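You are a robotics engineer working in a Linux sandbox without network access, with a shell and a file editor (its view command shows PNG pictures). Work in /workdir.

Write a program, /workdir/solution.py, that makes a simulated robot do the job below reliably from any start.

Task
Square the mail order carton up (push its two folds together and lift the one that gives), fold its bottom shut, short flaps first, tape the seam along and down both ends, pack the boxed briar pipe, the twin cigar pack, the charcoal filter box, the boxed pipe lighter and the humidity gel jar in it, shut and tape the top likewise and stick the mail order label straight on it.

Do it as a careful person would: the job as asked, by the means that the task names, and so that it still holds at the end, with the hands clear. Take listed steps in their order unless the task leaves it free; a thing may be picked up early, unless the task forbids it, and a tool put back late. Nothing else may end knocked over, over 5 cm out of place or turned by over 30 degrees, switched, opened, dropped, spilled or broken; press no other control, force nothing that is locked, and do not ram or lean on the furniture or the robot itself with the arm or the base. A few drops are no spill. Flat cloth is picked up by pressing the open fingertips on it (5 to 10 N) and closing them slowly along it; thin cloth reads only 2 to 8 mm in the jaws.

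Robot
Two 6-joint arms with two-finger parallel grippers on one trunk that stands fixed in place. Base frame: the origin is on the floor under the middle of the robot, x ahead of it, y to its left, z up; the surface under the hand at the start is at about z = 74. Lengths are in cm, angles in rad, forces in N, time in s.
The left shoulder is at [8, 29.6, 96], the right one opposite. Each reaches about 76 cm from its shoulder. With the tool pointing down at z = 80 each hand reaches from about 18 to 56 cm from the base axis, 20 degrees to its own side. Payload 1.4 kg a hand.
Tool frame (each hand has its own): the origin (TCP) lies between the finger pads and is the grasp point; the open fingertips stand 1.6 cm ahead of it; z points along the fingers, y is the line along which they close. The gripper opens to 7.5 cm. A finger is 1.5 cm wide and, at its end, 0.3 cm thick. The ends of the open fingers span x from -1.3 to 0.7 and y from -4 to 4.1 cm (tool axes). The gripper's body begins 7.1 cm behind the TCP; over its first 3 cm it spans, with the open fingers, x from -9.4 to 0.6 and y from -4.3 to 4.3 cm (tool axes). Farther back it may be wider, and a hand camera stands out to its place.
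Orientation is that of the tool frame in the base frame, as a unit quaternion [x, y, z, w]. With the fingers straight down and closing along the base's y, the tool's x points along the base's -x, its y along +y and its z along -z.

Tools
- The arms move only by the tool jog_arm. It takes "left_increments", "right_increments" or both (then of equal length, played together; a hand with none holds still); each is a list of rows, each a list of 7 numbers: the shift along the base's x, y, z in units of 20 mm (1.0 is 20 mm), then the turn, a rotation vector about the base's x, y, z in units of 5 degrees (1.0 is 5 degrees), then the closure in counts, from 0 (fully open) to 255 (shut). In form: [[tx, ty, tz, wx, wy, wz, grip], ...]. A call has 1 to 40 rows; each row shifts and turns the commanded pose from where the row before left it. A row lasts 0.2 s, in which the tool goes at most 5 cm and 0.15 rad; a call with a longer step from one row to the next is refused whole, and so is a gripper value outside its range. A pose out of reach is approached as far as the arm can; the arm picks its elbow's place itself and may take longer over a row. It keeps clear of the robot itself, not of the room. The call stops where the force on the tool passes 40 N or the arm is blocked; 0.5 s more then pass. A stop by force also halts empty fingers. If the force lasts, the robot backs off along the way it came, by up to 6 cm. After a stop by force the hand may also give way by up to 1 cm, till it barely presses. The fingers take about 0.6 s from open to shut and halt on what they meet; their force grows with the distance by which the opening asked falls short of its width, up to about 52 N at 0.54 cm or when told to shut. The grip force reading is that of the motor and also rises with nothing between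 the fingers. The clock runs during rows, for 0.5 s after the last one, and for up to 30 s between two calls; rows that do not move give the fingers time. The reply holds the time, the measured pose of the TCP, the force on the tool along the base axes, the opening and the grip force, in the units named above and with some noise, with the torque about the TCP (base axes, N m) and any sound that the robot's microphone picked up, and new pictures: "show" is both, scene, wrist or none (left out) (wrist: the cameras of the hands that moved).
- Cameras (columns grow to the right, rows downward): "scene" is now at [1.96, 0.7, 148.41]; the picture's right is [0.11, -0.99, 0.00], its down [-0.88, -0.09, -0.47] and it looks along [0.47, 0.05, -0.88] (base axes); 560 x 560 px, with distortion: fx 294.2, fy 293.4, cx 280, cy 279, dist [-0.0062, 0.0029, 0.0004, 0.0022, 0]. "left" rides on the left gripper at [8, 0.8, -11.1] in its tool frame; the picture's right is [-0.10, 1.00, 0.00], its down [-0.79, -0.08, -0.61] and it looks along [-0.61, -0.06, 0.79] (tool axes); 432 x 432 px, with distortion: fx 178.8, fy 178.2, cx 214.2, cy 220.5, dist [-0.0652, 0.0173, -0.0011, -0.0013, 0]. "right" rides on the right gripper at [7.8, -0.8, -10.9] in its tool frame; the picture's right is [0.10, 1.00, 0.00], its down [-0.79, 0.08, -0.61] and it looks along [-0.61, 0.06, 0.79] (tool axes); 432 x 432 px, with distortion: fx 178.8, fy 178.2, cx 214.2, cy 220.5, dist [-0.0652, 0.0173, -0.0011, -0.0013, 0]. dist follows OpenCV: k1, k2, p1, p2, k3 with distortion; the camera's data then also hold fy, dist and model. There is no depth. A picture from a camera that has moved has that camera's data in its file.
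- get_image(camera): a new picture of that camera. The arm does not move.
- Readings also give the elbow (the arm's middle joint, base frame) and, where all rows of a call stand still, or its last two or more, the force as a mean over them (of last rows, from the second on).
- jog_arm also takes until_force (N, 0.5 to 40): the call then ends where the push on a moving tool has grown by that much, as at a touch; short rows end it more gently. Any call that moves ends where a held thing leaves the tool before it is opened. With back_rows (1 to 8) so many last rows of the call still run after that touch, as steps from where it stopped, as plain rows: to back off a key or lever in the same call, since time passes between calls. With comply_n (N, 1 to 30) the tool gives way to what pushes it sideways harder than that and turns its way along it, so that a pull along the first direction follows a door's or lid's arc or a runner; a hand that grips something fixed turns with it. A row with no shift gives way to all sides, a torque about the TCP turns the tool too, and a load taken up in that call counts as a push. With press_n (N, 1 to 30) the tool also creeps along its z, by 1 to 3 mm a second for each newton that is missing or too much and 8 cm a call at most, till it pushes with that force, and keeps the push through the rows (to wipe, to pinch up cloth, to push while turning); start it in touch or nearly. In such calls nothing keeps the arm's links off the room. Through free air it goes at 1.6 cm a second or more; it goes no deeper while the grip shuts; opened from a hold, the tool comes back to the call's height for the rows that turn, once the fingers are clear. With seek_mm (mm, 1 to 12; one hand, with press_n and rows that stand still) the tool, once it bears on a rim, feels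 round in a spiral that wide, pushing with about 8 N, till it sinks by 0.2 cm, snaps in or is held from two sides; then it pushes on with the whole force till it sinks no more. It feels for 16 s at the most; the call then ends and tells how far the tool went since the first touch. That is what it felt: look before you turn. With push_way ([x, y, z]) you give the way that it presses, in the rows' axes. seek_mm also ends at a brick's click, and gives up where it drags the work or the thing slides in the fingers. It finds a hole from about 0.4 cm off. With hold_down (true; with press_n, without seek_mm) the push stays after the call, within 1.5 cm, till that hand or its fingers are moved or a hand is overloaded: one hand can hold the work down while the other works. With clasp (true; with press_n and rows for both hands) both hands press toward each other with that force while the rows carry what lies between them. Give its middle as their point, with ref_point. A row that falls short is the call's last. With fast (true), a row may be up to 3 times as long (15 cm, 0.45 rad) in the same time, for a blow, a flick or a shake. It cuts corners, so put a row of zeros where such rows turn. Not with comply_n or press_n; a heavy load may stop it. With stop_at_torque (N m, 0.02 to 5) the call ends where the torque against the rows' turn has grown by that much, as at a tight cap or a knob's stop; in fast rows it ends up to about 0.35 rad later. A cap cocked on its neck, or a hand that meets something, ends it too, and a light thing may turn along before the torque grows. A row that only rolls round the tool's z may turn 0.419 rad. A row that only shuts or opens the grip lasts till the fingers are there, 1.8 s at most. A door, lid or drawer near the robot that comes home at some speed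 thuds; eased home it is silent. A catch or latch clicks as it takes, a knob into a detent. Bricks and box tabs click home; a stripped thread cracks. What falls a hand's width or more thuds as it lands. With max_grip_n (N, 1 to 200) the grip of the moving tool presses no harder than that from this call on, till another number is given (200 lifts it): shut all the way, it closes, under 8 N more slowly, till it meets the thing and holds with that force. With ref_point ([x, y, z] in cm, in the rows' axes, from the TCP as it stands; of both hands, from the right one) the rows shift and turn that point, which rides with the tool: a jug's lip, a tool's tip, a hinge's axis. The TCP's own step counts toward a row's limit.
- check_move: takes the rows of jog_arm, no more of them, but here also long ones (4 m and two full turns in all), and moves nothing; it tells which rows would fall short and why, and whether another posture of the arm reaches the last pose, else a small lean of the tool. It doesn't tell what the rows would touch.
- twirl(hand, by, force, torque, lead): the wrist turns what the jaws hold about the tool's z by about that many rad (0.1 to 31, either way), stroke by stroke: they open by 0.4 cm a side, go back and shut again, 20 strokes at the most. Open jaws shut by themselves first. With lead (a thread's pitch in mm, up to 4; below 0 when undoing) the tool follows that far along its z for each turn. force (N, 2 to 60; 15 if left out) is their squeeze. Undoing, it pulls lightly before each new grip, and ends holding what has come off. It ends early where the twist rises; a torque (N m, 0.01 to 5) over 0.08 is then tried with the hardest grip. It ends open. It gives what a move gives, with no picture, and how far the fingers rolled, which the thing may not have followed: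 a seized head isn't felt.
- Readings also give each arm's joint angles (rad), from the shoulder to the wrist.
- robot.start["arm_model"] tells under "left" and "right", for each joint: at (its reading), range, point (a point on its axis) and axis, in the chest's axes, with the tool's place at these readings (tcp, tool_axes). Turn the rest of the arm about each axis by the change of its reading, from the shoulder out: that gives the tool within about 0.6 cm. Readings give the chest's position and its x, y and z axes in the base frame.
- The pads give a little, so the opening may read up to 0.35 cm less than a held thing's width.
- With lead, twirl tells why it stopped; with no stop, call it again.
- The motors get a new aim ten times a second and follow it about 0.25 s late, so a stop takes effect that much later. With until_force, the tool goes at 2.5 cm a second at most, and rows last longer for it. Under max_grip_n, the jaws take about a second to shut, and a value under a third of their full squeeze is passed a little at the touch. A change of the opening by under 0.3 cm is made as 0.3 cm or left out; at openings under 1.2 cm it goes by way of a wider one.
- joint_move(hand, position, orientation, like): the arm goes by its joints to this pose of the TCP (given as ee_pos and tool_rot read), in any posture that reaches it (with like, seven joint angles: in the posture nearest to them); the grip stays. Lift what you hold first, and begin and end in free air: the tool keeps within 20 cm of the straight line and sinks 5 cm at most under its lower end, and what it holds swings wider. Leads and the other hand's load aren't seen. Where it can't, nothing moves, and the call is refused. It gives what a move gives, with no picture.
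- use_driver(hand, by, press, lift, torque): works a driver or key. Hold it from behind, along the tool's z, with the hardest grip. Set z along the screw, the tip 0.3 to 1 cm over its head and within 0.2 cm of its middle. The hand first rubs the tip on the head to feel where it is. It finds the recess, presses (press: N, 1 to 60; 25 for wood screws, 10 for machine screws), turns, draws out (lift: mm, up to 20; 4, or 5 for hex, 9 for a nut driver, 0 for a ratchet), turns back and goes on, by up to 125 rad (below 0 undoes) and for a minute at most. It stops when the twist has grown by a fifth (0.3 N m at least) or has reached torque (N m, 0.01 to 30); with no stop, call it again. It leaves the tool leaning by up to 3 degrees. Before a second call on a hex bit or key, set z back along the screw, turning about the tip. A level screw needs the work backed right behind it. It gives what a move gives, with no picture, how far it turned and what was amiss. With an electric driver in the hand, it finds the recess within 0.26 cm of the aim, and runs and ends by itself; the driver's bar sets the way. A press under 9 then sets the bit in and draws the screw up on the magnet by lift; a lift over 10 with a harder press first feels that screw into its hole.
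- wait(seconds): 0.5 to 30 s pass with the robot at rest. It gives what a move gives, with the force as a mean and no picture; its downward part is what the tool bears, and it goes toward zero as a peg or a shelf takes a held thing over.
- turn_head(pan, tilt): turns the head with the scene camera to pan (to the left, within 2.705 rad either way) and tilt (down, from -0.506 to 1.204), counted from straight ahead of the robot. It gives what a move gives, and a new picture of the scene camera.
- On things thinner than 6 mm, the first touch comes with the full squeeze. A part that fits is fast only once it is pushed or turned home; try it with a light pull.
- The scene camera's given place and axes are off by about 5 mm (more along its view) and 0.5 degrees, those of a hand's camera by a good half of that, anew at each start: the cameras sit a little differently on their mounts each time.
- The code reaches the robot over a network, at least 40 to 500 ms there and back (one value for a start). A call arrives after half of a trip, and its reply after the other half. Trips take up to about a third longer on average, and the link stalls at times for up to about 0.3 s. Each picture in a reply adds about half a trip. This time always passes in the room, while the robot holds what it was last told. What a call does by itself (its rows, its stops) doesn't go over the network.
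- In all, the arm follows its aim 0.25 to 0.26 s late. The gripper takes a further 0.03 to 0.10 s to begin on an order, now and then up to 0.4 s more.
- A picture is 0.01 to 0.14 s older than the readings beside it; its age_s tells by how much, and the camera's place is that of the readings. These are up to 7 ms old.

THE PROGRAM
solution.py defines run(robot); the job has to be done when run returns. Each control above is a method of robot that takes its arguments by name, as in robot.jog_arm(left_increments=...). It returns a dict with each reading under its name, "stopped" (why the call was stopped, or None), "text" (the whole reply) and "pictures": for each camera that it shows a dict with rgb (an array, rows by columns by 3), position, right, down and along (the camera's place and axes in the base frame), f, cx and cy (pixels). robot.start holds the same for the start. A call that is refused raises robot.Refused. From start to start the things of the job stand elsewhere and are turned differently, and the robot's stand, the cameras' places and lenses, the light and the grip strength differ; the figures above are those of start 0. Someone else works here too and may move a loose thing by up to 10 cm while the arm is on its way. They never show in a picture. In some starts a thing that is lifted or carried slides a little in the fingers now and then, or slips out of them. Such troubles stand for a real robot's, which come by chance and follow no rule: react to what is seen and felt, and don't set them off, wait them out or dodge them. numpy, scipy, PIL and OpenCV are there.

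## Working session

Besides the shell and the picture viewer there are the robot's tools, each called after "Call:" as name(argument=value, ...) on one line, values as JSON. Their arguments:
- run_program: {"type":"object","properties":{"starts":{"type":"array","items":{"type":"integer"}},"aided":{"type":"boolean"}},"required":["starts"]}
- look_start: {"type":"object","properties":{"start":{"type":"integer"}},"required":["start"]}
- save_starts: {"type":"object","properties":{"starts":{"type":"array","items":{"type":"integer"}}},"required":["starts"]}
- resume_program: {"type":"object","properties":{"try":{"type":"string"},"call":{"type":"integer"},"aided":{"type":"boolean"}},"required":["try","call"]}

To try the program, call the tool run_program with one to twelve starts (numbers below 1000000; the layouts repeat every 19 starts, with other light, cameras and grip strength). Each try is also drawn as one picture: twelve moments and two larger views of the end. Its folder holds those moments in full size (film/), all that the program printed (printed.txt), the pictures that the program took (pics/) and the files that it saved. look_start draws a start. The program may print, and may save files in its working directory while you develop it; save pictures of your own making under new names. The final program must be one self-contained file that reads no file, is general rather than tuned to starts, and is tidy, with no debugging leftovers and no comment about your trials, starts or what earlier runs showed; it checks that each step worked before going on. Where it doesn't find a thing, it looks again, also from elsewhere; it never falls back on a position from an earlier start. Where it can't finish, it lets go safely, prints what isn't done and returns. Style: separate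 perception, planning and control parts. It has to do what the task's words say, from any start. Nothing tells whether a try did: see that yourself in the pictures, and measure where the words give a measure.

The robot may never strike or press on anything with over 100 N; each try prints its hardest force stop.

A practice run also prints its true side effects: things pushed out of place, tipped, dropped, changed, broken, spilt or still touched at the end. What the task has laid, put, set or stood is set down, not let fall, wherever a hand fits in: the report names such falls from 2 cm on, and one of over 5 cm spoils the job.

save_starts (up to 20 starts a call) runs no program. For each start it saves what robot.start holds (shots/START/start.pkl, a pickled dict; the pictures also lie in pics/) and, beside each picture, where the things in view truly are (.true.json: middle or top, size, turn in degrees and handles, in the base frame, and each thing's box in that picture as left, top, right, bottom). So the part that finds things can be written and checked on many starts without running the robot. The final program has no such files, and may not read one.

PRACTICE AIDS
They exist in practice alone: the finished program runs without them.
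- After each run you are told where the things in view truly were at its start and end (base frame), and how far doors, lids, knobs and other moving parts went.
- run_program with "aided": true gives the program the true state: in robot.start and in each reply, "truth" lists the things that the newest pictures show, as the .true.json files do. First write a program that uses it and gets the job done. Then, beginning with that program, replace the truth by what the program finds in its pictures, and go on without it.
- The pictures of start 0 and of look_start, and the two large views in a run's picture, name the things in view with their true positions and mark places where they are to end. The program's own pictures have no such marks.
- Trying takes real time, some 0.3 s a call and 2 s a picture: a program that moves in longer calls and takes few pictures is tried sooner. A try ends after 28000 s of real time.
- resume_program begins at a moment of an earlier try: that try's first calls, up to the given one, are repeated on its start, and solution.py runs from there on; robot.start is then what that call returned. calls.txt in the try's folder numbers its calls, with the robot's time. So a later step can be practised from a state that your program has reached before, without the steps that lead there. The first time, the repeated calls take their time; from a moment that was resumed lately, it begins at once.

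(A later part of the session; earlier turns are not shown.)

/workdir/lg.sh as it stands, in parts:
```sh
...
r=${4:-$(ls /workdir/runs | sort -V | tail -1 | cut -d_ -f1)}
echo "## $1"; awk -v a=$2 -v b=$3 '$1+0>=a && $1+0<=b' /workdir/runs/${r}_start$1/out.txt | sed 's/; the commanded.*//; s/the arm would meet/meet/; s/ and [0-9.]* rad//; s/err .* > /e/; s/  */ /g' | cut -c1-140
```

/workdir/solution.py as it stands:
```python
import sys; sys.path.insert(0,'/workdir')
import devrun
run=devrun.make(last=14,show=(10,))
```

Call:
run_program(starts=[300,319,314,333,325,329,321,312,313,315,317,318], aided=true)

```text
start 300: the program ran to its end; ended at 536 s after 212 calls; force stops 0; side effects: none; picture: runs/109_start300/film.png
truly, at the start (base frame, cm): mail order carton middle [44.0, -17.1, 74.2], turned -97.0 degrees; boxed briar pipe middle [65.8, 3.0, 75.9], turned 126.0 degrees; mail order carton inside top [39.6, -16.6, 82.8], turned -97.0 degrees; twin cigar pack middle [42.6, 4.9, 75.3], turned 126.0 degrees; charcoal filter box middle [47.6, 18.2, 75.7], turned -102.0 degrees; boxed pipe lighter middle [51.9, 27.2, 75.4], turned 63.0 degrees; humidity gel jar middle [62.7, 22.4, 75.9], turned 127.0 degrees; mail order label middle [68.0, -50.2, 81.5], turned -114.0 degrees; mail order carton back bottom flap middle [32.6, -32.8, 75.2], turned to 0.0 degrees (shut 90.0, open 0.0); mail order carton back wall middle [41.9, -34.0, 75.2], turned to 178.0 degrees (shut 90.0, open 0.0); red tape gun middle [44.3, -67.5, 76.9], turned -3.0 degrees; mail order carton back top flap middle [51.2, -35.2, 75.2], turned to 0.0 degrees (shut 90.0, open 0.0); mail order carton front bottom flap middle [34.7, -16.0, 74.2], turned to 0.0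 degrees (shut 90.0, open 0.0)
truly, at the end (base frame, cm): mail order carton middle [47.2, 1.8, 87.6], turned -95.0 degrees; boxed briar pipe middle [64.4, 11.8, 75.9], turned 151.0 degrees; mail order carton inside top [55.8, 1.1, 92.1], turned -95.0 degrees; twin cigar pack middle [59.8, 36.3, 75.3], turned -180.0 degrees; charcoal filter box middle [39.8, 26.8, 75.7], turned -90.0 degrees; boxed pipe lighter middle [54.9, 26.2, 75.4], turned -90.0 degrees; humidity gel jar middle [62.7, 22.4, 75.9], turned 127.0 degrees; mail order label middle [68.0, -50.2, 81.5], turned -114.0 degrees; mail order carton left bottom flap middle [54.7, 8.5, 96.6], turned to 0.0 degrees (shut 90.0, open 0.0); mail order carton front bottom flap middle [47.2, 1.8, 97.0], turned to 0.3 degrees (shut 90.0, open 0.0); mail order carton left wall middle [54.7, 8.5, 87.6], turned to 51.0 degrees (shut 90.0, open 0.0)
truly, parts that move: mail order carton back bottom flap turns from 90 (shut) to 0 (open) degrees: 0 at the start, -5.6 to 7.4 on the way, 1.3 at the end; mail order carton back wall turns from 90 (shut) to 0 (open) degrees: 178 at the start, 69.8 to 178 on the way, 129 at the end; mail order carton back top flap turns from 90 (shut) to 0 (open) degrees: 0 at the start, 0 to 1.6 on the way, 1.2 at the end; mail order carton front bottom flap turns from 90 (shut) to 0 (open) degrees: 0 at the start, 0 to 0.3 on the way, 0.3 at the end; mail order carton left wall turns from 90 (shut) to 0 (open) degrees: 2 at the start, 2 to 110.2 on the way, 51 at the end; mail order carton left bottom flap turns from 90 (shut) to 0 (open) degrees: 0 at the start, 0 to 0 on the way, 0 at the end; mail order carton front top flap turns from 90 (shut) to 0 (open) degrees: 0 at the start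, 0 to 0.1 on the way, 0.1 at the end; mail order carton left top flap turns from 90 (shut) to 0 (open) degrees: 0 at the start, -1.2 to 1.1 on the way, -1.2 at the end

start 319: the program ran to its end; ended at 1302 s after 538 calls; force stops 0; side effects: none; picture: runs/109_start319/film.png
truly, at the start (base frame, cm): mail order carton middle [44.0, -17.1, 74.2], turned -97.0 degrees; boxed briar pipe middle [65.8, 3.0, 75.9], turned 126.0 degrees; mail order carton inside top [39.6, -16.6, 82.8], turned -97.0 degrees; twin cigar pack middle [42.6, 4.9, 75.3], turned 126.0 degrees; charcoal filter box middle [47.6, 18.2, 75.7], turned -102.0 degrees; boxed pipe lighter middle [51.9, 27.2, 75.4], turned 63.0 degrees; humidity gel jar middle [62.7, 22.4, 75.9], turned 127.0 degrees; mail order label middle [68.0, -50.2, 81.5], turned -114.0 degrees; mail order carton front bottom flap middle [34.7, -16.0, 74.2], turned to 0.0 degrees (shut 90.0, open 0.0); mail order carton left bottom flap middle [35.5, -12.1, 74.9], turned to 0.0 degrees (shut 90.0, open 0.0); mail order carton left wall middle [44.5, -13.2, 74.9], turned to 2.0 degrees (shut 90.0, open 0.0); mail order carton back bottom flap middle [32.6, -32.8, 75.2], turned to 0.0 degrees (shut 90.0, open 0.0); mail order carton back wall middle [41.9, -34.0, 75.2], turned to 178.0 degrees (shut 90.0, open 0.0); mail order carton left top flap middle [53.4, -14.3, 74.9], turned to 0.0 degrees (shut 90.0, open 0.0); mail order carton front top flap middle [53.3, -18.3, 74.2], turned to 0.0 degrees (shut 90.0, open 0.0); mail order carton back top flap middle [51.2, -35.2, 75.2], turned to 0.0 degrees (shut 90.0, open 0.0)
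truly, at the end (base frame, cm): mail order carton middle [51.6, 0.2, 79.2], turned -27.0 degrees; mail order label middle [48.7, -4.7, 84.5], turned -119.0 degrees
truly, parts that move: mail order carton front bottom flap turns from 90 (shut) to 0 (open) degrees: 0 at the start, -4.8 to 90.3 on the way, 90 at the end; mail order carton left bottom flap turns from 90 (shut) to 0 (open) degrees: 0 at the start, 0 to 136.5 on the way, 89.7 at the end; mail order carton left wall turns from 90 (shut) to 0 (open) degrees: 2 at the start, 2 to 109.5 on the way, 88.7 at the end; mail order carton back bottom flap turns from 90 (shut) to 0 (open) degrees: 0 at the start, -7.1 to 90.1 on the way, 90 at the end; mail order carton back wall turns from 90 (shut) to 0 (open) degrees: 178 at the start, 70.5 to 178 on the way, 91.3 at the end; mail order carton left top flap turns from 90 (shut) to 0 (open) degrees: 0 at the start, -1.3 to 113 on the way, 89.9 at the end; mail order carton front top flap turns from 90 (shut) to 0 (open) degrees: 0 at the start, -3.1 to 90.2 on the way, 90.1 at the end; mail order carton back top flap turns from 90 (shut) to 0 (open) degrees: 0 at the start, -4.5 to 90.3 on the way, 90.1 at the end

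start 314: the program ran to its end; ended at 1199 s after 558 calls; force stops 0; side effects: none; picture: runs/109_start314/film.png
truly, at the start (base frame, cm): mail order carton middle [40.7, -4.7, 74.2], turned -95.0 degrees; boxed briar pipe middle [62.9, -18.9, 75.9], turned -102.0 degrees; mail order carton inside top [36.2, -4.3, 82.8], turned -95.0 degrees; twin cigar pack middle [66.2, 7.6, 75.3], turned 164.0 degrees; charcoal filter box middle [57.0, 22.9, 75.7], turned 102.0 degrees; boxed pipe lighter middle [67.3, -3.5, 75.4], turned -131.0 degrees; humidity gel jar middle [65.0, 21.0, 75.9], turned -21.0 degrees; mail order label middle [63.2, -53.0, 81.5], turned -111.0 degrees; mail order carton back bottom flap middle [29.8, -20.8, 75.2], turned to 0.0 degrees (shut 90.0, open 0.0); mail order carton back wall middle [39.2, -21.6, 75.2], turned to 178.0 degrees (shut 90.0, open 0.0); mail order carton front bottom flap middle [31.3, -3.9, 74.2], turned to 0.0 degrees (shut 90.0, open 0.0); mail order carton left bottom flap middle [32.1, 0.1, 74.9], turned to 0.0 degrees (shut 90.0, open 0.0); mail order carton back top flap middle [48.5, -22.5, 75.2], turned to 0.0 degrees (shut 90.0, open 0.0); mail order carton left wall middle [41.0, -0.7, 74.9], turned to 2.0 degrees (shut 90.0, open 0.0); mail order carton front top flap middle [50.0, -5.5, 74.2], turned to 0.0 degrees (shut 90.0, open 0.0); mail order carton left top flap middle [50.0, -1.5, 74.9], turned to 0.0 degrees (shut 90.0, open 0.0)
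truly, at the end (base frame, cm): mail order carton middle [49.4, -2.8, 79.2], turned -30.0 degrees; mail order label middle [46.1, -7.6, 84.6], turned -121.0 degrees; red tape gun middle [38.9, -56.8, 76.9], turned 17.0 degrees
truly, parts that move: mail order carton back bottom flap turns from 90 (shut) to 0 (open) degrees: 0 at the start, -4.4 to 90.2 on the way, 90 at the end; mail order carton back wall turns from 90 (shut) to 0 (open) degrees: 178 at the start, 70.3 to 178 on the way, 91 at the end; mail order carton front bottom flap turns from 90 (shut) to 0 (open) degrees: 0 at the start, -4.7 to 90.3 on the way, 90 at the end; mail order carton left bottom flap turns from 90 (shut) to 0 (open) degrees: 0 at the start, 0 to 136.6 on the way, 89.7 at the end; mail order carton back top flap turns from 90 (shut) to 0 (open) degrees: 0 at the start, -5.1 to 90.3 on the way, 90.1 at the end; mail order carton left wall turns from 90 (shut) to 0 (open) degrees: 2 at the start, 2 to 109.7 on the way, 89 at the end; mail order carton front top flap turns from 90 (shut) to 0 (open) degrees: 0 at the start, -2.7 to 90.2 on the way, 90.2 at the end; mail order carton left top flap turns from 90 (shut) to 0 (open) degrees: 0 at the start, -2.8 to 112.4 on the way, 90 at the end

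start 333: the program ran to its end; ended at 1367 s after 645 calls; force stops 0; side effects: none; picture: runs/109_start333/film.png
truly, at the start (base frame, cm): mail order carton middle [40.7, -4.7, 74.2], turned -95.0 degrees; boxed briar pipe middle [62.9, -18.9, 75.9], turned -102.0 degrees; mail order carton inside top [36.2, -4.3, 82.8], turned -95.0 degrees; twin cigar pack middle [66.2, 7.6, 75.3], turned 164.0 degrees; charcoal filter box middle [57.0, 22.9, 75.7], turned 102.0 degrees; boxed pipe lighter middle [67.3, -3.5, 75.4], turned -131.0 degrees; humidity gel jar middle [65.0, 21.0, 75.9], turned -21.0 degrees; mail order label middle [63.2, -53.0, 81.5], turned -111.0 degrees; red tape gun middle [40.2, -55.0, 76.9], turned -1.0 degrees; mail order carton right bottom flap middle [29.8, -24.8, 74.5], turned to -0.0 degrees (shut 90.0, open 0.0); mail order carton back bottom flap middle [29.8, -20.8, 75.2], turned to 0.0 degrees (shut 90.0, open 0.0); mail order carton back wall middle [39.2, -21.6, 75.2], turned to 178.0 degrees (shut 90.0, open 0.0); mail order carton back top flap middle [48.5, -22.5, 75.2], turned to 0.0 degrees (shut 90.0, open 0.0)
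truly, at the end (base frame, cm): mail order carton middle [50.4, -1.9, 79.2], turned -33.0 degrees; mail order label middle [47.6, -6.1, 84.6], turned -123.0 degrees; red tape gun middle [40.0, -55.0, 76.9], turned -2.0 degrees
truly, parts that move: mail order carton right bottom flap turns from 90 (shut) to 0 (open) degrees: -0 at the start, -0.9 to 132.9 on the way, 89.7 at the end; mail order carton back bottom flap turns from 90 (shut) to 0 (open) degrees: 0 at the start, -5 to 90.1 on the way, 90 at the end; mail order carton back wall turns from 90 (shut) to 0 (open) degrees: 178 at the start, 69.6 to 178 on the way, 90.9 at the end; mail order carton back top flap turns from 90 (shut) to 0 (open) degrees: 0 at the start, -4.8 to 90.3 on the way, 90.1 at the end; mail order carton front top flap turns from 90 (shut) to 0 (open) degrees: 0 at the start, -2.7 to 90.1 on the way, 90.1 at the end; mail order carton left wall turns from 90 (shut) to 0 (open) degrees: 2 at the start, 2 to 110.4 on the way, 89.1 at the end; mail order carton left top flap turns from 90 (shut) to 0 (open) degrees: 0 at the start, -2.2 to 111.6 on the way, 89.9 at the end; mail order carton front bottom flap turns from 90 (shut) to 0 (open) degrees: 0 at the start, -4.4 to 90.3 on the way, 90 at the end

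start 325: the program ran to its end; ended at 1160 s after 525 calls; force stops 0; side effects: none; picture: runs/109_start325/film.png
truly, at the start (base frame, cm): mail order carton middle [47.9, -8.3, 74.2], turned -83.0 degrees; boxed briar pipe middle [69.9, 3.8, 75.9], turned -16.0 degrees; mail order carton inside top [43.5, -8.9, 82.8], turned -83.0 degrees; twin cigar pack middle [54.0, 27.5, 75.3], turned -89.0 degrees; charcoal filter box middle [52.2, 12.1, 75.7], turned -156.0 degrees; boxed pipe lighter middle [38.0, 33.1, 75.4], turned -171.0 degrees; humidity gel jar middle [42.4, 9.7, 75.9], turned 122.0 degrees; mail order label middle [70.1, -32.8, 81.5], turned -85.0 degrees; mail order carton back bottom flap middle [40.8, -26.4, 75.2], turned to 0.0 degrees (shut 90.0, open 0.0); red tape gun middle [56.3, -48.2, 76.9], turned 15.0 degrees; mail order carton back wall middle [50.1, -25.1, 75.2], turned to 178.0 degrees (shut 90.0, open 0.0)
truly, at the end (base frame, cm): mail order carton middle [52.3, -3.3, 79.3], turned -32.0 degrees; mail order label middle [49.2, -7.6, 84.6], turned -122.0 degrees
truly, parts that move: mail order carton back bottom flap turns from 90 (shut) to 0 (open) degrees: 0 at the start, -6.6 to 89.8 on the way, 89.8 at the end; mail order carton back wall turns from 90 (shut) to 0 (open) degrees: 178 at the start, 68.6 to 178 on the way, 91.5 at the end; mail order carton front bottom flap turns from 90 (shut) to 0 (open) degrees: 0 at the start, -5.2 to 90.3 on the way, 89.8 at the end; mail order carton back top flap turns from 90 (shut) to 0 (open) degrees: 0 at the start, -4.9 to 90.3 on the way, 90.2 at the end; mail order carton left bottom flap turns from 90 (shut) to 0 (open) degrees: 0 at the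 start, 0 to 135.3 on the way, 89.7 at the end; mail order carton left wall turns from 90 (shut) to 0 (open) degrees: 2 at the start, 2 to 111.4 on the way, 88.5 at the end; mail order carton front top flap turns from 90 (shut) to 0 (open) degrees: 0 at the start, -4.3 to 90.3 on the way, 90.2 at the end; mail order carton left top flap turns from 90 (shut) to 0 (open) degrees: 0 at the start, -1.3 to 114.2 on the way, 90 at the end

start 329: the program ran to its end; ended at 1285 s after 560 calls; force stops 0; side effects: none; picture: runs/109_start329/film.png
truly, at the start (base frame, cm): mail order carton middle [47.5, -6.1, 74.2], turned -66.0 degrees; boxed briar pipe middle [71.6, 19.8, 75.9], turned 85.0 degrees; mail order carton inside top [43.4, -7.9, 82.8], turned -66.0 degrees; twin cigar pack middle [68.7, -0.6, 75.3], turned 82.0 degrees; charcoal filter box middle [52.1, 18.3, 75.7], turned -137.0 degrees; boxed pipe lighter middle [41.7, 35.7, 75.4], turned 104.0 degrees; humidity gel jar middle [51.3, 30.2, 75.9], turned -9.0 degrees; mail order label middle [66.1, -38.1, 81.5], turned -120.0 degrees; mail order carton left bottom flap middle [37.6, -6.0, 74.9], turned to 0.0 degrees (shut 90.0, open 0.0); mail order carton front bottom flap middle [38.9, -9.8, 74.2], turned to 0.0 degrees (shut 90.0, open 0.0); mail order carton left wall middle [45.9, -2.4, 74.9], turned to 2.0 degrees (shut 90.0, open 0.0); mail order carton back bottom flap middle [45.7, -25.4, 75.2], turned to 0.0 degrees (shut 90.0, open 0.0); mail order carton back wall middle [54.3, -21.6, 75.2], turned to 178.0 degrees (shut 90.0, open 0.0); mail order carton left top flap middle [54.1, 1.2, 74.9], turned to 0.0 degrees (shut 90.0, open 0.0); mail order carton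 front top flap middle [56.1, -2.3, 74.2], turned to 0.0 degrees (shut 90.0, open 0.0); mail order carton back top flap middle [62.9, -17.9, 75.2], turned to 0.0 degrees (shut 90.0, open 0.0)
truly, at the end (base frame, cm): mail order label middle [48.5, -5.0, 84.5], turned -119.0 degrees
truly, parts that move: mail order carton left bottom flap turns from 90 (shut) to 0 (open) degrees: 0 at the start, 0 to 135.8 on the way, 89.7 at the end; mail order carton front bottom flap turns from 90 (shut) to 0 (open) degrees: 0 at the start, -4.5 to 90.3 on the way, 90 at the end; mail order carton left wall turns from 90 (shut) to 0 (open) degrees: 2 at the start, 2 to 109.6 on the way, 89.7 at the end; mail order carton back bottom flap turns from 90 (shut) to 0 (open) degrees: 0 at the start, -4.7 to 90.1 on the way, 90 at the end; mail order carton back wall turns from 90 (shut) to 0 (open) degrees: 178 at the start, 70.4 to 178 on the way, 90.3 at the end; mail order carton left top flap turns from 90 (shut) to 0 (open) degrees: 0 at the start, -1.1 to 117.1 on the way, 89.9 at the end; mail order carton front top flap turns from 90 (shut) to 0 (open) degrees: 0 at the start, -3.3 to 90.2 on the way, 90.2 at the end; mail order carton back top flap turns from 90 (shut) to 0 (open) degrees: 0 at the start, -4 to 90.3 on the way, 90.2 at the end

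start 321: the program ran to its end; ended at 1389 s after 607 calls; force stops 0; side effects: none; picture: runs/109_start321/film.png
truly, at the start (base frame, cm): mail order carton middle [25.5, -19.2, 74.2], turned -122.0 degrees; boxed briar pipe middle [43.2, -30.4, 75.9], turned -130.0 degrees; mail order carton inside top [21.7, -16.9, 82.8], turned -122.0 degrees; twin cigar pack middle [50.5, -4.4, 75.3], turned -139.0 degrees; charcoal filter box middle [42.5, 3.3, 75.7], turned 90.0 degrees; boxed pipe lighter middle [31.0, 13.5, 75.4], turned -137.0 degrees; humidity gel jar middle [41.9, 16.0, 75.9], turned 11.0 degrees; mail order label middle [20.4, -59.2, 81.5], turned -122.0 degrees; mail order carton back top flap middle [24.3, -38.6, 75.2], turned to 0.0 degrees (shut 90.0, open 0.0); mail order carton back wall middle [16.4, -33.6, 75.2], turned to 178.0 degrees (shut 90.0, open 0.0); mail order carton front top flap middle [33.4, -24.2, 74.2], turned to 0.0 degrees (shut 90.0, open 0.0); mail order carton left top flap middle [35.2, -20.6, 74.9], turned to 0.0 degrees (shut 90.0, open 0.0); mail order carton left wall middle [27.6, -15.8, 74.9], turned to 2.0 degrees (shut 90.0, open 0.0); mail order carton back bottom flap middle [8.5, -28.6, 75.2], turned to 0.0 degrees (shut 90.0, open 0.0); mail order carton front bottom flap middle [17.5, -14.2, 74.2], turned to 0.0 degrees (shut 90.0, open 0.0); mail order carton left bottom flap middle [20.0, -11.0, 74.9], turned to 0.0 degrees (shut 90.0, open 0.0)
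truly, at the end (base frame, cm): mail order carton middle [41.6, -1.0, 79.2], turned 0.0 degrees; mail order label middle [40.7, -6.6, 84.5], turned -91.0 degrees; label feeder middle [22.6, -60.6, 77.7], turned -122.0 degrees; red tape gun middle [0.6, -62.5, 76.9], turned -24.0 degrees
truly, parts that move: mail order carton back top flap turns from 90 (shut) to 0 (open) degrees: 0 at the start, -4.1 to 90.3 on the way, 90.2 at the end; mail order carton back wall turns from 90 (shut) to 0 (open) degrees: 178 at the start, 66.7 to 178 on the way, 91.6 at the end; mail order carton front top flap turns from 90 (shut) to 0 (open) degrees: 0 at the start, -3.1 to 90.3 on the way, 90.2 at the end; mail order carton left top flap turns from 90 (shut) to 0 (open) degrees: 0 at the start, -1.3 to 118.2 on the way, 89.9 at the end; mail order carton left wall turns from 90 (shut) to 0 (open) degrees: 2 at the start, 2 to 113.3 on the way, 88.4 at the end; mail order carton back bottom flap turns from 90 (shut) to 0 (open) degrees: 0 at the start, -6.2 to 90.3 on the way, 90 at the end; mail order carton front bottom flap turns from 90 (shut) to 0 (open) degrees: 0 at the start, -4.9 to 90.3 on the way, 90 at the end; mail order carton left bottom flap turns from 90 (shut) to 0 (open) degrees: 0 at the start, 0 to 133.4 on the way, 89.7 at the end

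start 312: the program ran to its end; ended at 1210 s after 543 calls; force stops 0; side effects: none; picture: runs/109_start312/film.png
truly, at the start (base frame, cm): boxed briar pipe middle [67.5, 20.6, 75.9], turned 70.0 degrees; mail order carton inside top [37.9, 0.8, 82.8], turned -102.0 degrees; twin cigar pack middle [57.3, 33.3, 75.3], turned -64.0 degrees; charcoal filter box middle [67.0, -2.5, 75.7], turned -136.0 degrees; boxed pipe lighter middle [43.1, 29.0, 75.4], turned -3.0 degrees; humidity gel jar middle [42.1, 19.1, 75.9], turned 162.0 degrees; mail order label middle [60.5, -36.8, 81.5], turned -101.0 degrees; mail order carton back bottom flap middle [29.6, -14.8, 75.2], turned to 0.0 degrees (shut 90.0, open 0.0); mail order carton back wall middle [38.7, -16.8, 75.2], turned to 178.0 degrees (shut 90.0, open 0.0); mail order carton front bottom flap middle [33.1, 1.8, 74.2], turned to 0.0 degrees (shut 90.0, open 0.0); mail order carton left bottom flap middle [34.3, 5.7, 74.9], turned to 0.0 degrees (shut 90.0, open 0.0); mail order carton left wall middle [43.1, 3.8, 74.9], turned to 2.0 degrees (shut 90.0, open 0.0); mail order carton back top flap middle [47.9, -18.7, 75.2], turned to 0.0 degrees (shut 90.0, open 0.0); mail order carton front top flap middle [51.5, -2.1, 74.2], turned to 0.0 degrees (shut 90.0, open 0.0); mail order carton left top flap middle [51.9, 1.9, 74.9], turned to 0.0 degrees (shut 90.0, open 0.0)
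truly, at the end (base frame, cm): mail order carton middle [52.1, -2.2, 79.2], turned -29.0 degrees; mail order label middle [49.0, -6.3, 84.6], turned -119.0 degrees
truly, parts that move: mail order carton back bottom flap turns from 90 (shut) to 0 (open) degrees: 0 at the start, -6.1 to 90.3 on the way, 90 at the end; mail order carton back wall turns from 90 (shut) to 0 (open) degrees: 178 at the start, 69.1 to 178 on the way, 91.2 at the end; mail order carton front bottom flap turns from 90 (shut) to 0 (open) degrees: 0 at the start, -4.1 to 90.3 on the way, 90 at the end; mail order carton left bottom flap turns from 90 (shut) to 0 (open) degrees: 0 at the start, 0 to 131.5 on the way, 89.7 at the end; mail order carton left wall turns from 90 (shut) to 0 (open) degrees: 2 at the start, 2 to 110.9 on the way, 88.8 at the end; mail order carton back top flap turns from 90 (shut) to 0 (open) degrees: 0 at the start, -3.9 to 90.3 on the way, 90.2 at the end; mail order carton front top flap turns from 90 (shut) to 0 (open) degrees: 0 at the start, -2.9 to 90.3 on the way, 90.2 at the end; mail order carton left top flap turns from 90 (shut) to 0 (open) degrees: 0 at the start, -1.3 to 119.8 on the way, 90 at the end

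start 313: the program ran to its end; ended at 1061 s after 483 calls; force stops 0; side effects: none; picture: runs/109_start313/film.png
truly, at the start (base frame, cm): mail order carton middle [37.0, 3.4, 74.2], turned -98.0 degrees; boxed briar pipe middle [58.5, 10.2, 75.9], turned -84.0 degrees; mail order carton inside top [32.6, 4.0, 82.8], turned -98.0 degrees; twin cigar pack middle [38.0, 39.1, 75.3], turned -84.0 degrees; charcoal filter box middle [46.7, 32.5, 75.7], turned 101.0 degrees; boxed pipe lighter middle [58.4, 27.5, 75.4], turned 21.0 degrees; humidity gel jar middle [27.9, 29.9, 75.9], turned -30.0 degrees; mail order label middle [48.9, -35.1, 81.5], turned -98.0 degrees; red tape gun middle [32.0, -47.0, 76.9], turned 2.0 degrees; mail order carton left wall middle [37.6, 7.4, 74.9], turned to 2.0 degrees (shut 90.0, open 0.0); label feeder middle [51.5, -35.4, 77.7], turned -98.0 degrees; mail order carton left bottom flap middle [28.7, 8.6, 74.9], turned to 0.0 degrees (shut 90.0, open 0.0); mail order carton left top flap middle [46.5, 6.1, 74.9], turned to 0.0 degrees (shut 90.0, open 0.0); mail order carton right wall middle [34.2, -17.4, 74.5], turned to 2.0 degrees (shut 90.0, open 0.0); mail order carton right bottom flap middle [25.2, -16.2, 74.5], turned to -0.0 degrees (shut 90.0, open 0.0); mail order carton front bottom flap middle [27.7, 4.7, 74.2], turned to 0.0 degrees (shut 90.0, open 0.0)
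truly, at the end (base frame, cm): mail order carton middle [50.3, -5.4, 79.2], turned -44.0 degrees; mail order label middle [46.5, -8.8, 84.6], turned -135.0 degrees; red tape gun middle [30.6, -47.7, 76.9], turned 7.0 degrees
truly, parts that move: mail order carton left wall turns from 90 (shut) to 0 (open) degrees: 2 at the start, 2 to 110.7 on the way, 88.4 at the end; mail order carton left bottom flap turns from 90 (shut) to 0 (open) degrees: 0 at the start, 0 to 138.1 on the way, 89.7 at the end; mail order carton left top flap turns from 90 (shut) to 0 (open) degrees: 0 at the start, -1.4 to 115.8 on the way, 90 at the end; mail order carton right wall turns from 90 (shut) to 0 (open) degrees: 2 at the start, 2 to 110.7 on the way, 88.4 at the end; mail order carton right bottom flap turns from 90 (shut) to 0 (open) degrees: -0 at the start, -0 to 133.6 on the way, 89.7 at the end; mail order carton front bottom flap turns from 90 (shut) to 0 (open) degrees: 0 at the start, -4.6 to 90.3 on the way, 90 at the end; mail order carton back top flap turns from 90 (shut) to 0 (open) degrees: 0 at the start, -3.7 to 90.3 on the way, 90.2 at the end; mail order carton back wall turns from 90 (shut) to 0 (open) degrees: 178 at the start, 69.3 to 178 on the way, 91.6 at the end

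start 315: the program ran to its end; ended at 1167 s after 496 calls; force stops 0; side effects: none; picture: runs/109_start315/film.png
truly, at the start (base frame, cm): mail order carton middle [31.1, 4.1, 74.2], turned -59.0 degrees; boxed briar pipe middle [51.5, 30.1, 75.9], turned 31.0 degrees; mail order carton inside top [27.3, 1.9, 82.8], turned -59.0 degrees; twin cigar pack middle [46.7, 47.7, 75.3], turned 126.0 degrees; charcoal filter box middle [54.7, 14.5, 75.7], turned -146.0 degrees; boxed pipe lighter middle [25.2, 37.6, 75.4], turned 78.0 degrees; humidity gel jar middle [27.8, 26.1, 75.9], turned -18.0 degrees; mail order label middle [60.1, -30.4, 81.5], turned -112.0 degrees; mail order carton front bottom flap middle [23.0, -0.7, 74.2], turned to 0.0 degrees (shut 90.0, open 0.0); mail order carton left bottom flap middle [21.3, 3.0, 74.9], turned to 0.0 degrees (shut 90.0, open 0.0); mail order carton left wall middle [29.1, 7.6, 74.9], turned to 2.0 degrees (shut 90.0, open 0.0); mail order carton back bottom flap middle [31.7, -15.3, 75.2], turned to 0.0 degrees (shut 90.0, open 0.0); mail order carton left top flap middle [36.8, 12.2, 74.9], turned to 0.0 degrees (shut 90.0, open 0.0); mail order carton back wall middle [39.8, -10.5, 75.2], turned to 178.0 degrees (shut 90.0, open 0.0); mail order carton front top flap middle [39.2, 8.9, 74.2], turned to 0.0 degrees (shut 90.0, open 0.0); mail order carton back top flap middle [47.9, -5.7, 75.2], turned to 0.0 degrees (shut 90.0, open 0.0)
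truly, at the end (base frame, cm): mail order carton middle [49.5, -0.7, 79.2], turned -33.0 degrees; mail order label middle [46.6, -4.4, 84.5], turned -124.0 degrees; red tape gun middle [39.4, -48.1, 76.9], turned -4.0 degrees
truly, parts that move: mail order carton front bottom flap turns from 90 (shut) to 0 (open) degrees: 0 at the start, -4.5 to 90.3 on the way, 90 at the end; mail order carton left bottom flap turns from 90 (shut) to 0 (open) degrees: 0 at the start, 0 to 131.4 on the way, 89.7 at the end; mail order carton left wall turns from 90 (shut) to 0 (open) degrees: 2 at the start, 2 to 110.7 on the way, 88.7 at the end; mail order carton back bottom flap turns from 90 (shut) to 0 (open) degrees: 0 at the start, -6.2 to 90.3 on the way, 90 at the end; mail order carton left top flap turns from 90 (shut) to 0 (open) degrees: 0 at the start, -1.3 to 117.2 on the way, 90 at the end; mail order carton back wall turns from 90 (shut) to 0 (open) degrees: 178 at the start, 69.3 to 178 on the way, 91.3 at the end; mail order carton front top flap turns from 90 (shut) to 0 (open) degrees: 0 at the start, -3.5 to 90.3 on the way, 90.2 at the end; mail order carton back top flap turns from 90 (shut) to 0 (open) degrees: 0 at the start, -4.6 to 90.3 on the way, 90.2 at the end

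start 317: the program ran to its end; ended at 1067 s after 455 calls; force stops 0; side effects: none; picture: runs/109_start317/film.png
truly, at the start (base frame, cm): mail order carton middle [42.6, 4.1, 74.2], turned -101.0 degrees; boxed briar pipe middle [51.7, 35.2, 75.9], turned -85.0 degrees; mail order carton inside top [38.3, 5.0, 82.8], turned -101.0 degrees; twin cigar pack middle [43.8, 31.0, 75.3], turned -93.0 degrees; charcoal filter box middle [35.2, 28.3, 75.7], turned -115.0 degrees; boxed pipe lighter middle [30.2, 41.8, 75.4], turned 45.0 degrees; humidity gel jar middle [25.6, 32.8, 75.9], turned -81.0 degrees; mail order label middle [68.4, -28.1, 81.5], turned -104.0 degrees; mail order carton back bottom flap middle [30.1, -10.7, 75.2], turned to 0.0 degrees (shut 90.0, open 0.0); mail order carton front bottom flap middle [33.4, 6.0, 74.2], turned to 0.0 degrees (shut 90.0, open 0.0); mail order carton left bottom flap middle [34.6, 9.8, 74.9], turned to 0.0 degrees (shut 90.0, open 0.0); mail order carton back wall middle [39.3, -12.5, 75.2], turned to 178.0 degrees (shut 90.0, open 0.0); mail order carton left wall middle [43.4, 8.0, 74.9], turned to 2.0 degrees (shut 90.0, open 0.0); mail order carton back top flap middle [48.4, -14.4, 75.2], turned to 0.0 degrees (shut 90.0, open 0.0); mail order carton front top flap middle [51.8, 2.2, 74.2], turned to 0.0 degrees (shut 90.0, open 0.0); mail order carton left top flap middle [52.3, 6.2, 74.9], turned to 0.0 degrees (shut 90.0, open 0.0)
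truly, at the end (base frame, cm): mail order carton middle [47.2, -9.7, 79.2], turned -43.0 degrees; mail order label middle [43.6, -13.2, 84.6], turned -133.0 degrees; red tape gun middle [45.7, -44.0, 76.9], turned 37.0 degrees; mail order carton back top flap middle [38.6, -19.6, 84.3], turned to 90.2 degrees (shut 90.0, open 0.0); mail order carton back wall middle [35.7, -22.8, 79.2], turned to 91.5 degrees (shut 90.0, open 0.0)
truly, parts that move: mail order carton back bottom flap turns from 90 (shut) to 0 (open) degrees: 0 at the start, -6.9 to 90.2 on the way, 90 at the end; mail order carton front bottom flap turns from 90 (shut) to 0 (open) degrees: 0 at the start, -4.8 to 90.3 on the way, 90 at the end; mail order carton left bottom flap turns from 90 (shut) to 0 (open) degrees: 0 at the start, 0 to 131.9 on the way, 89.7 at the end; mail order carton back wall turns from 90 (shut) to 0 (open) degrees: 178 at the start, 69.5 to 178 on the way, 91.5 at the end; mail order carton left wall turns from 90 (shut) to 0 (open) degrees: 2 at the start, 2 to 110.5 on the way, 88.5 at the end; mail order carton back top flap turns from 90 (shut) to 0 (open) degrees: 0 at the start, -4.6 to 90.3 on the way, 90.2 at the end; mail order carton front top flap turns from 90 (shut) to 0 (open) degrees: 0 at the start, -2.6 to 90.3 on the way, 90.2 at the end; mail order carton left top flap turns from 90 (shut) to 0 (open) degrees: 0 at the start, -1.3 to 116.6 on the way, 90 at the end

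start 318: the program ran to its end; ended at 1151 s after 474 calls; force stops 0; side effects: none; picture: runs/109_start318/film.png
truly, at the start (base frame, cm): mail order carton middle [47.5, 1.9, 74.2], turned -93.0 degrees; boxed briar pipe middle [68.4, 19.7, 75.9], turned -28.0 degrees; mail order carton inside top [43.1, 2.2, 82.8], turned -93.0 degrees; twin cigar pack middle [59.0, 34.2, 75.3], turned 73.0 degrees; charcoal filter box middle [49.0, 43.2, 75.7], turned -147.0 degrees; boxed pipe lighter middle [45.7, 21.8, 75.4], turned -101.0 degrees; humidity gel jar middle [34.9, 23.8, 75.9], turned 72.0 degrees; mail order label middle [62.4, -35.5, 81.5], turned -93.0 degrees; mail order carton back bottom flap middle [37.2, -14.5, 75.2], turned to 0.0 degrees (shut 90.0, open 0.0); mail order carton front bottom flap middle [38.2, 2.5, 74.2], turned to 0.0 degrees (shut 90.0, open 0.0); mail order carton left bottom flap middle [38.8, 6.5, 74.9], turned to 0.0 degrees (shut 90.0, open 0.0); mail order carton back wall middle [46.6, -15.0, 75.2], turned to 178.0 degrees (shut 90.0, open 0.0); mail order carton left wall middle [47.8, 5.9, 74.9], turned to 2.0 degrees (shut 90.0, open 0.0); mail order carton back top flap middle [55.9, -15.6, 75.2], turned to 0.0 degrees (shut 90.0, open 0.0); mail order carton front top flap middle [56.9, 1.4, 74.2], turned to 0.0 degrees (shut 90.0, open 0.0); mail order carton left top flap middle [56.7, 5.4, 74.9], turned to 0.0 degrees (shut 90.0, open 0.0)
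truly, at the end (base frame, cm): mail order carton middle [50.8, 1.1, 79.2], turned -23.0 degrees; mail order label middle [48.0, -3.3, 84.6], turned -113.0 degrees; red tape gun middle [46.3, -48.6, 76.9], turned 7.0 degrees
truly, parts that move: mail order carton back bottom flap turns from 90 (shut) to 0 (open) degrees: 0 at the start, -6.4 to 90.2 on the way, 90 at the end; mail order carton front bottom flap turns from 90 (shut) to 0 (open) degrees: 0 at the start, -4.4 to 90.3 on the way, 90 at the end; mail order carton left bottom flap turns from 90 (shut) to 0 (open) degrees: 0 at the start, 0 to 137.9 on the way, 89.7 at the end; mail order carton back wall turns from 90 (shut) to 0 (open) degrees: 178 at the start, 69.9 to 178 on the way, 91.6 at the end; mail order carton left wall turns from 90 (shut) to 0 (open) degrees: 2 at the start, 2 to 110.1 on the way, 88.4 at the end; mail order carton back top flap turns from 90 (shut) to 0 (open) degrees: 0 at the start, -4.7 to 90.3 on the way, 90.2 at the end; mail order carton front top flap turns from 90 (shut) to 0 (open) degrees: 0 at the start, -4.5 to 90.3 on the way, 90.2 at the end; mail order carton left top flap turns from 90 (shut) to 0 (open) degrees: 0 at the start, -1.3 to 110.9 on the way, 89.9 at the end
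```

```bash
cd /workdir && cp solution_108.py solution.py; grep "PRINT\|END" runs/109_start*/out.txt | cut -c15-140; grep -H "layout" runs/109_start{300,319,314,333,325}/out.txt | cut -c15-; sed -n '/===== 3/,$p' runs/109_start300/out.txt | sed 's/err .* > /e/' | cut -c1-110 | head -90
```

```text
300/out.txt:135 PRINT Trouble: the left hand cannot get at the carton.
300/out.txt:153 PRINT Trouble: the left hand cannot get at the carton.
300/out.txt:171 PRINT Trouble: the left hand cannot get at the carton.
300/out.txt:189 PRINT Trouble: the left hand cannot get at the carton.
300/out.txt:207 PRINT Trouble: the left hand cannot get at the carton.
300/out.txt:211 END TROUBLE the left hand cannot get at the carton
312/out.txt:540 END ok
313/out.txt:477 END ok
314/out.txt:552 END ok
315/out.txt:490 END ok
317/out.txt:449 END ok
318/out.txt:471 END ok
319/out.txt:145 PRINT Trouble: a flap did not fold.
319/out.txt:535 END ok
321/out.txt:604 END ok
325/out.txt:522 END ok
329/out.txt:557 END ok
333/out.txt:435 PRINT Trouble: stopped in row 4 (left hand): the held thing left the tool; the commanded pose is now the measu
333/out.txt:639 END ok
300/out.txt:84 layout (46.0,-8.0,0.0) (44.0,-6.0,5.0) (42.0,-20.0,0.0) (48.0,-10.0,55.0) (50.0,-6.0,10.0) (44.0,0.0,5.0) (44.0,-16.0,10.0) (48.0,-8.0,61.0)
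319/out.txt:84 layout (46.0,-8.0,0.0) (44.0,-6.0,5.0) (42.0,-20.0,0.0) (48.0,-10.0,52.0) (50.0,-4.0,10.0) (44.0,0.0,5.0) (44.0,-16.0,10.0) (48.0,-8.0,61.0)
314/out.txt:145 layout (44.0,-2.0,5.0) (44.0,-8.0,5.0) (42.0,-18.0,0.0) (48.0,-12.0,52.0) (50.0,-12.0,10.0) (46.0,4.0,0.0) (44.0,-20.0,5.0) (48.0,-10.0,58.0)
333/out.txt:161 layout (44.0,-2.0,5.0) (44.0,-8.0,5.0) (42.0,-18.0,0.0) (46.0,-12.0,58.0) (50.0,-12.0,10.0) (46.0,4.0,0.0) (44.0,-20.0,5.0) (48.0,-10.0,58.0)
325/out.txt:85 layout (46.0,10.0,-15.0) (44.0,-8.0,5.0) (44.0,-10.0,5.0) (48.0,-8.0,55.0) (50.0,-8.0,10.0) (42.0,4.0,5.0) (44.0,-18.0,5.0) (50.0,-10.0,58.0)
111 ===== 3 fold the bottom shut
111   plan stand_up151 r 1.9 40 -45 84
113   SEE 1 (45.8,-8.5,-0.1) s45L [0 0 1 0] e(-0.1,0.0,-0.0)0.2
114 stand_up152 R(-0.5,0.0,-0.6)  
115 stand_up153 R(-0.1,0.0,-0.1)w2.06 fb-3  
116 stand_up154 R(-0.0,0.0,-0.5)w0.26  
117 stand_up161 R(0.2,0.1,-0.6) W64  
118 stand_up163 R(0.3,-0.5,0.2) fb6  
119 stand_up171/release230 R(0.4,-0.4,0.1)w3.97 fb0  
120 stand_up171/release231 R(1.3,0.0,0.4)  
122   SEE 1 (45.9,-1.8,4.4) s62 [-1  0  1  1] e(0.2,0.2,0.1)0.3
122   plan move_open_207 r 3.4 20 -63 88
124   SEE 1 (45.9,-1.8,4.2) s62 [-1  0  2  1] e(0.2,0.2,0.1)0.4
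125 move_open_207/pinch222 R(0.1,0.3,-1.1)  
126 move_open_207/pinch223 R(-0.0,0.2,-1.2)w0.26  
127 glide179 R(1.0,-0.0,0.7) W45  
128 move_open_210/release230 R(0.6,-0.1,0.3)w3.97  
129 move_open_210/release231 R(0.1,0.1,-0.1)  
131   SEE 1 (51.6,-5.2,-7.5) s46 [ 1 -1  2  0] e(0.1,0.1,0.1)0.2
131   plan fold_left_217 r 1.3 20 -55 88
133   SEE 1 (51.6,-5.1,-7.7) s46 [ 2 -1  0  0] e(0.0,0.1,0.1)0.2
134 fold_left_217/pinch222 R(0.0,0.0,-0.1)  
135 fold_left_217/pinch223 R(-0.0,0.1,-0.6)w0.29 W52  
135   plan push_flap191 l 30.9 8 0
135 PRINT Trouble: the left hand cannot get at the carton.
136 attempt36/let_go246 R(-0.1,0.1,-0.1)  
137 attempt36/release230 R(-0.1,0.0,-0.2)w3.97  
138 attempt36/release231 R(0.1,-0.1,0.5)  
140   SEE 1 (51.6,-5.7,-7.8) s51 [ 2 -1  1  1] e(0.1,0.1,0.1)0.2
140   plan move_open_207 r 0.5 20 -63 88
142   SEE 1 (51.6,-5.7,-7.9) s51 [ 2 -1  1  1] e(0.1,0.1,0.1)0.2
143 move_open_207/pinch222 R(-0.0,0.1,-0.2)  
144 move_open_207/pinch223 R(-0.1,0.1,-0.6)w0.26  
145 glide179 R(0.6,0.1,0.8) W48  
146 move_open_210/release230 R(0.2,0.2,0.7)w3.97  
147 move_open_210/release231 R(0.1,0.1,0.0)  
149   SEE 1 (49.7,-4.1,-1.6) s48 [ 2 -1  1  1] e(0.1,0.1,0.1)0.2
149   plan fold_left_217 r 4.1 20 -63 88
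151   SEE 1 (49.6,-4.0,-1.7) s48 [ 2 -4  1  1] e(0.0,0.2,0.1)0.2
152 fold_left_217/pinch222 R(0.2,0.0,-0.3)  
153 fold_left_217/pinch223 R(0.1,0.1,-0.9)w0.26 W51  
153   plan push_flap191 l 13.7 8 0
153 PRINT Trouble: the left hand cannot get at the carton.
154 attempt36/let_go246 L(-0.2,0.2,-0.1) R(0.1,0.0,-0.1)  
155 attempt36/release230 R(0.1,-0.1,-0.0)w3.97  
156 attempt36/release231 R(0.7,0.1,-0.1)  
158   SEE 1 (50.2,-4.3,-2.3) s52 [ 1 -5  1  0] e(0.1,0.1,0.1)0.2
158   plan move_open_207 r 3.5 20 -63 88
160   SEE 1 (50.2,-4.3,-2.5) s52 [ 1 -5  1  0] e(0.0,0.1,0.1)0.2
161 move_open_207/pinch222 R(0.1,0.2,0.2)  
162 move_open_207/pinch223 R(0.1,0.2,0.2)w0.26  
163 glide179 R(1.1,0.2,1.5) W46 fb4  
164 move_open_210/release230 R(0.4,0.2,1.1)w3.97 fb0  
165 move_open_210/release231 R(-0.0,0.1,-0.0)  
167   SEE 1 (51.3,-4.2,-1.8) s47 [ 1 -4  1  0] e(0.1,0.1,0.1)0.2
167   plan fold_left_217 r 5.8 20 -63 88
169   SEE 1 (51.3,-4.2,-1.8) s47 [ 1 -5  1  0] e(-0.0,0.1,0.1)0.2
170 fold_left_217/pinch222 R(0.2,0.0,0.3)  
171 fold_left_217/pinch223 R(0.1,0.1,0.3)w0.26 W50  
171   plan push_flap191 l 17.8 8 0
171 PRINT Trouble: the left hand cannot get at the carton.
172 attempt36/let_go246 R(0.0,0.1,0.0)  
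173 attempt36/release230 R(0.1,0.2,-0.3)w3.97  
174 attempt36/release231 R(0.1,0.0,-0.3)  
176   SEE 1 (51.9,-4.4,-3.4) s50 [ 1 -6  1  0] e(0.1,0.1,0.1)0.1
176   plan move_open_207 r 4.7 20 -63 88
178   SEE 1 (51.8,-4.4,-3.2) s50 [ 1 -7  0  0] e(-0.0,0.1,0.1)0.2
179 move_open_207/pinch222 R(0.2,0.1,0.2)  
180 move_open_207/pinch223 R(0.2,0.0,0.1)w0.26 W53 fb3  
181 glide179 R(1.1,-0.1,1.5) W35 fb-0  
182 move_open_210/release230 R(0.5,-0.1,1.2)w3.97 W38  
183 move_open_210/release231 R(0.1,0.2,0.0) W46  
185   SEE 1 (53.8,-4.7,-1.8) s46 [ 1 -7  0  1] e(0.0,0.1,0.1)0.1
185   plan fold_left_217 r 10.9 20 -63 88
187   SEE 1 (53.8,-4.8,-1.7) s46 [ 1 -9  0  0] e(-0.1,0.1,0.1)0.2
188 fold_left_217/pinch222 R(0.2,-0.0,0.2)  
189 fold_left_217/pinch223 R(0.1,0.1,-0.1)w0.26 W52 fb5  
189   plan push_flap191 l 24.3 8 0
189 PRINT Trouble: the left hand cannot get at the carton.
190 attempt36/let_go246 L(-0.2,0.3,-0.1) R(-0.2,-0.0,0.3)  
191 attempt36/release230 R(0.1,0.0,0.3)w3.97 fb1  
192 attempt36/release231 R(0.1,0.0,-0.5)  
194   SEE 1 (55.0,-5.0,-6.3) s52 [  1 -10   1   0] e(-0.0,0.0,0.1)0.1
194   plan move_open_207 r 7.0 20 -63 88
196   SEE 1 (55.0,-5.0,-6.4) s52 [  1 -11   2   0] e(-0.0,0.1,0.1)0.1
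197 move_open_207/pinch222 R(0.1,-0.0,-0.3)  
198 move_open_207/pinch223 R(0.1,0.0,-0.3)w0.26 W57 fb7  
199 glide179 R(1.3,-0.0,1.4) W43 fb3  
200 move_open_210/release230 R(0.6,0.0,0.8)w3.97  
201 move_open_210/release231 R(0.0,0.0,-0.1) W46  
```

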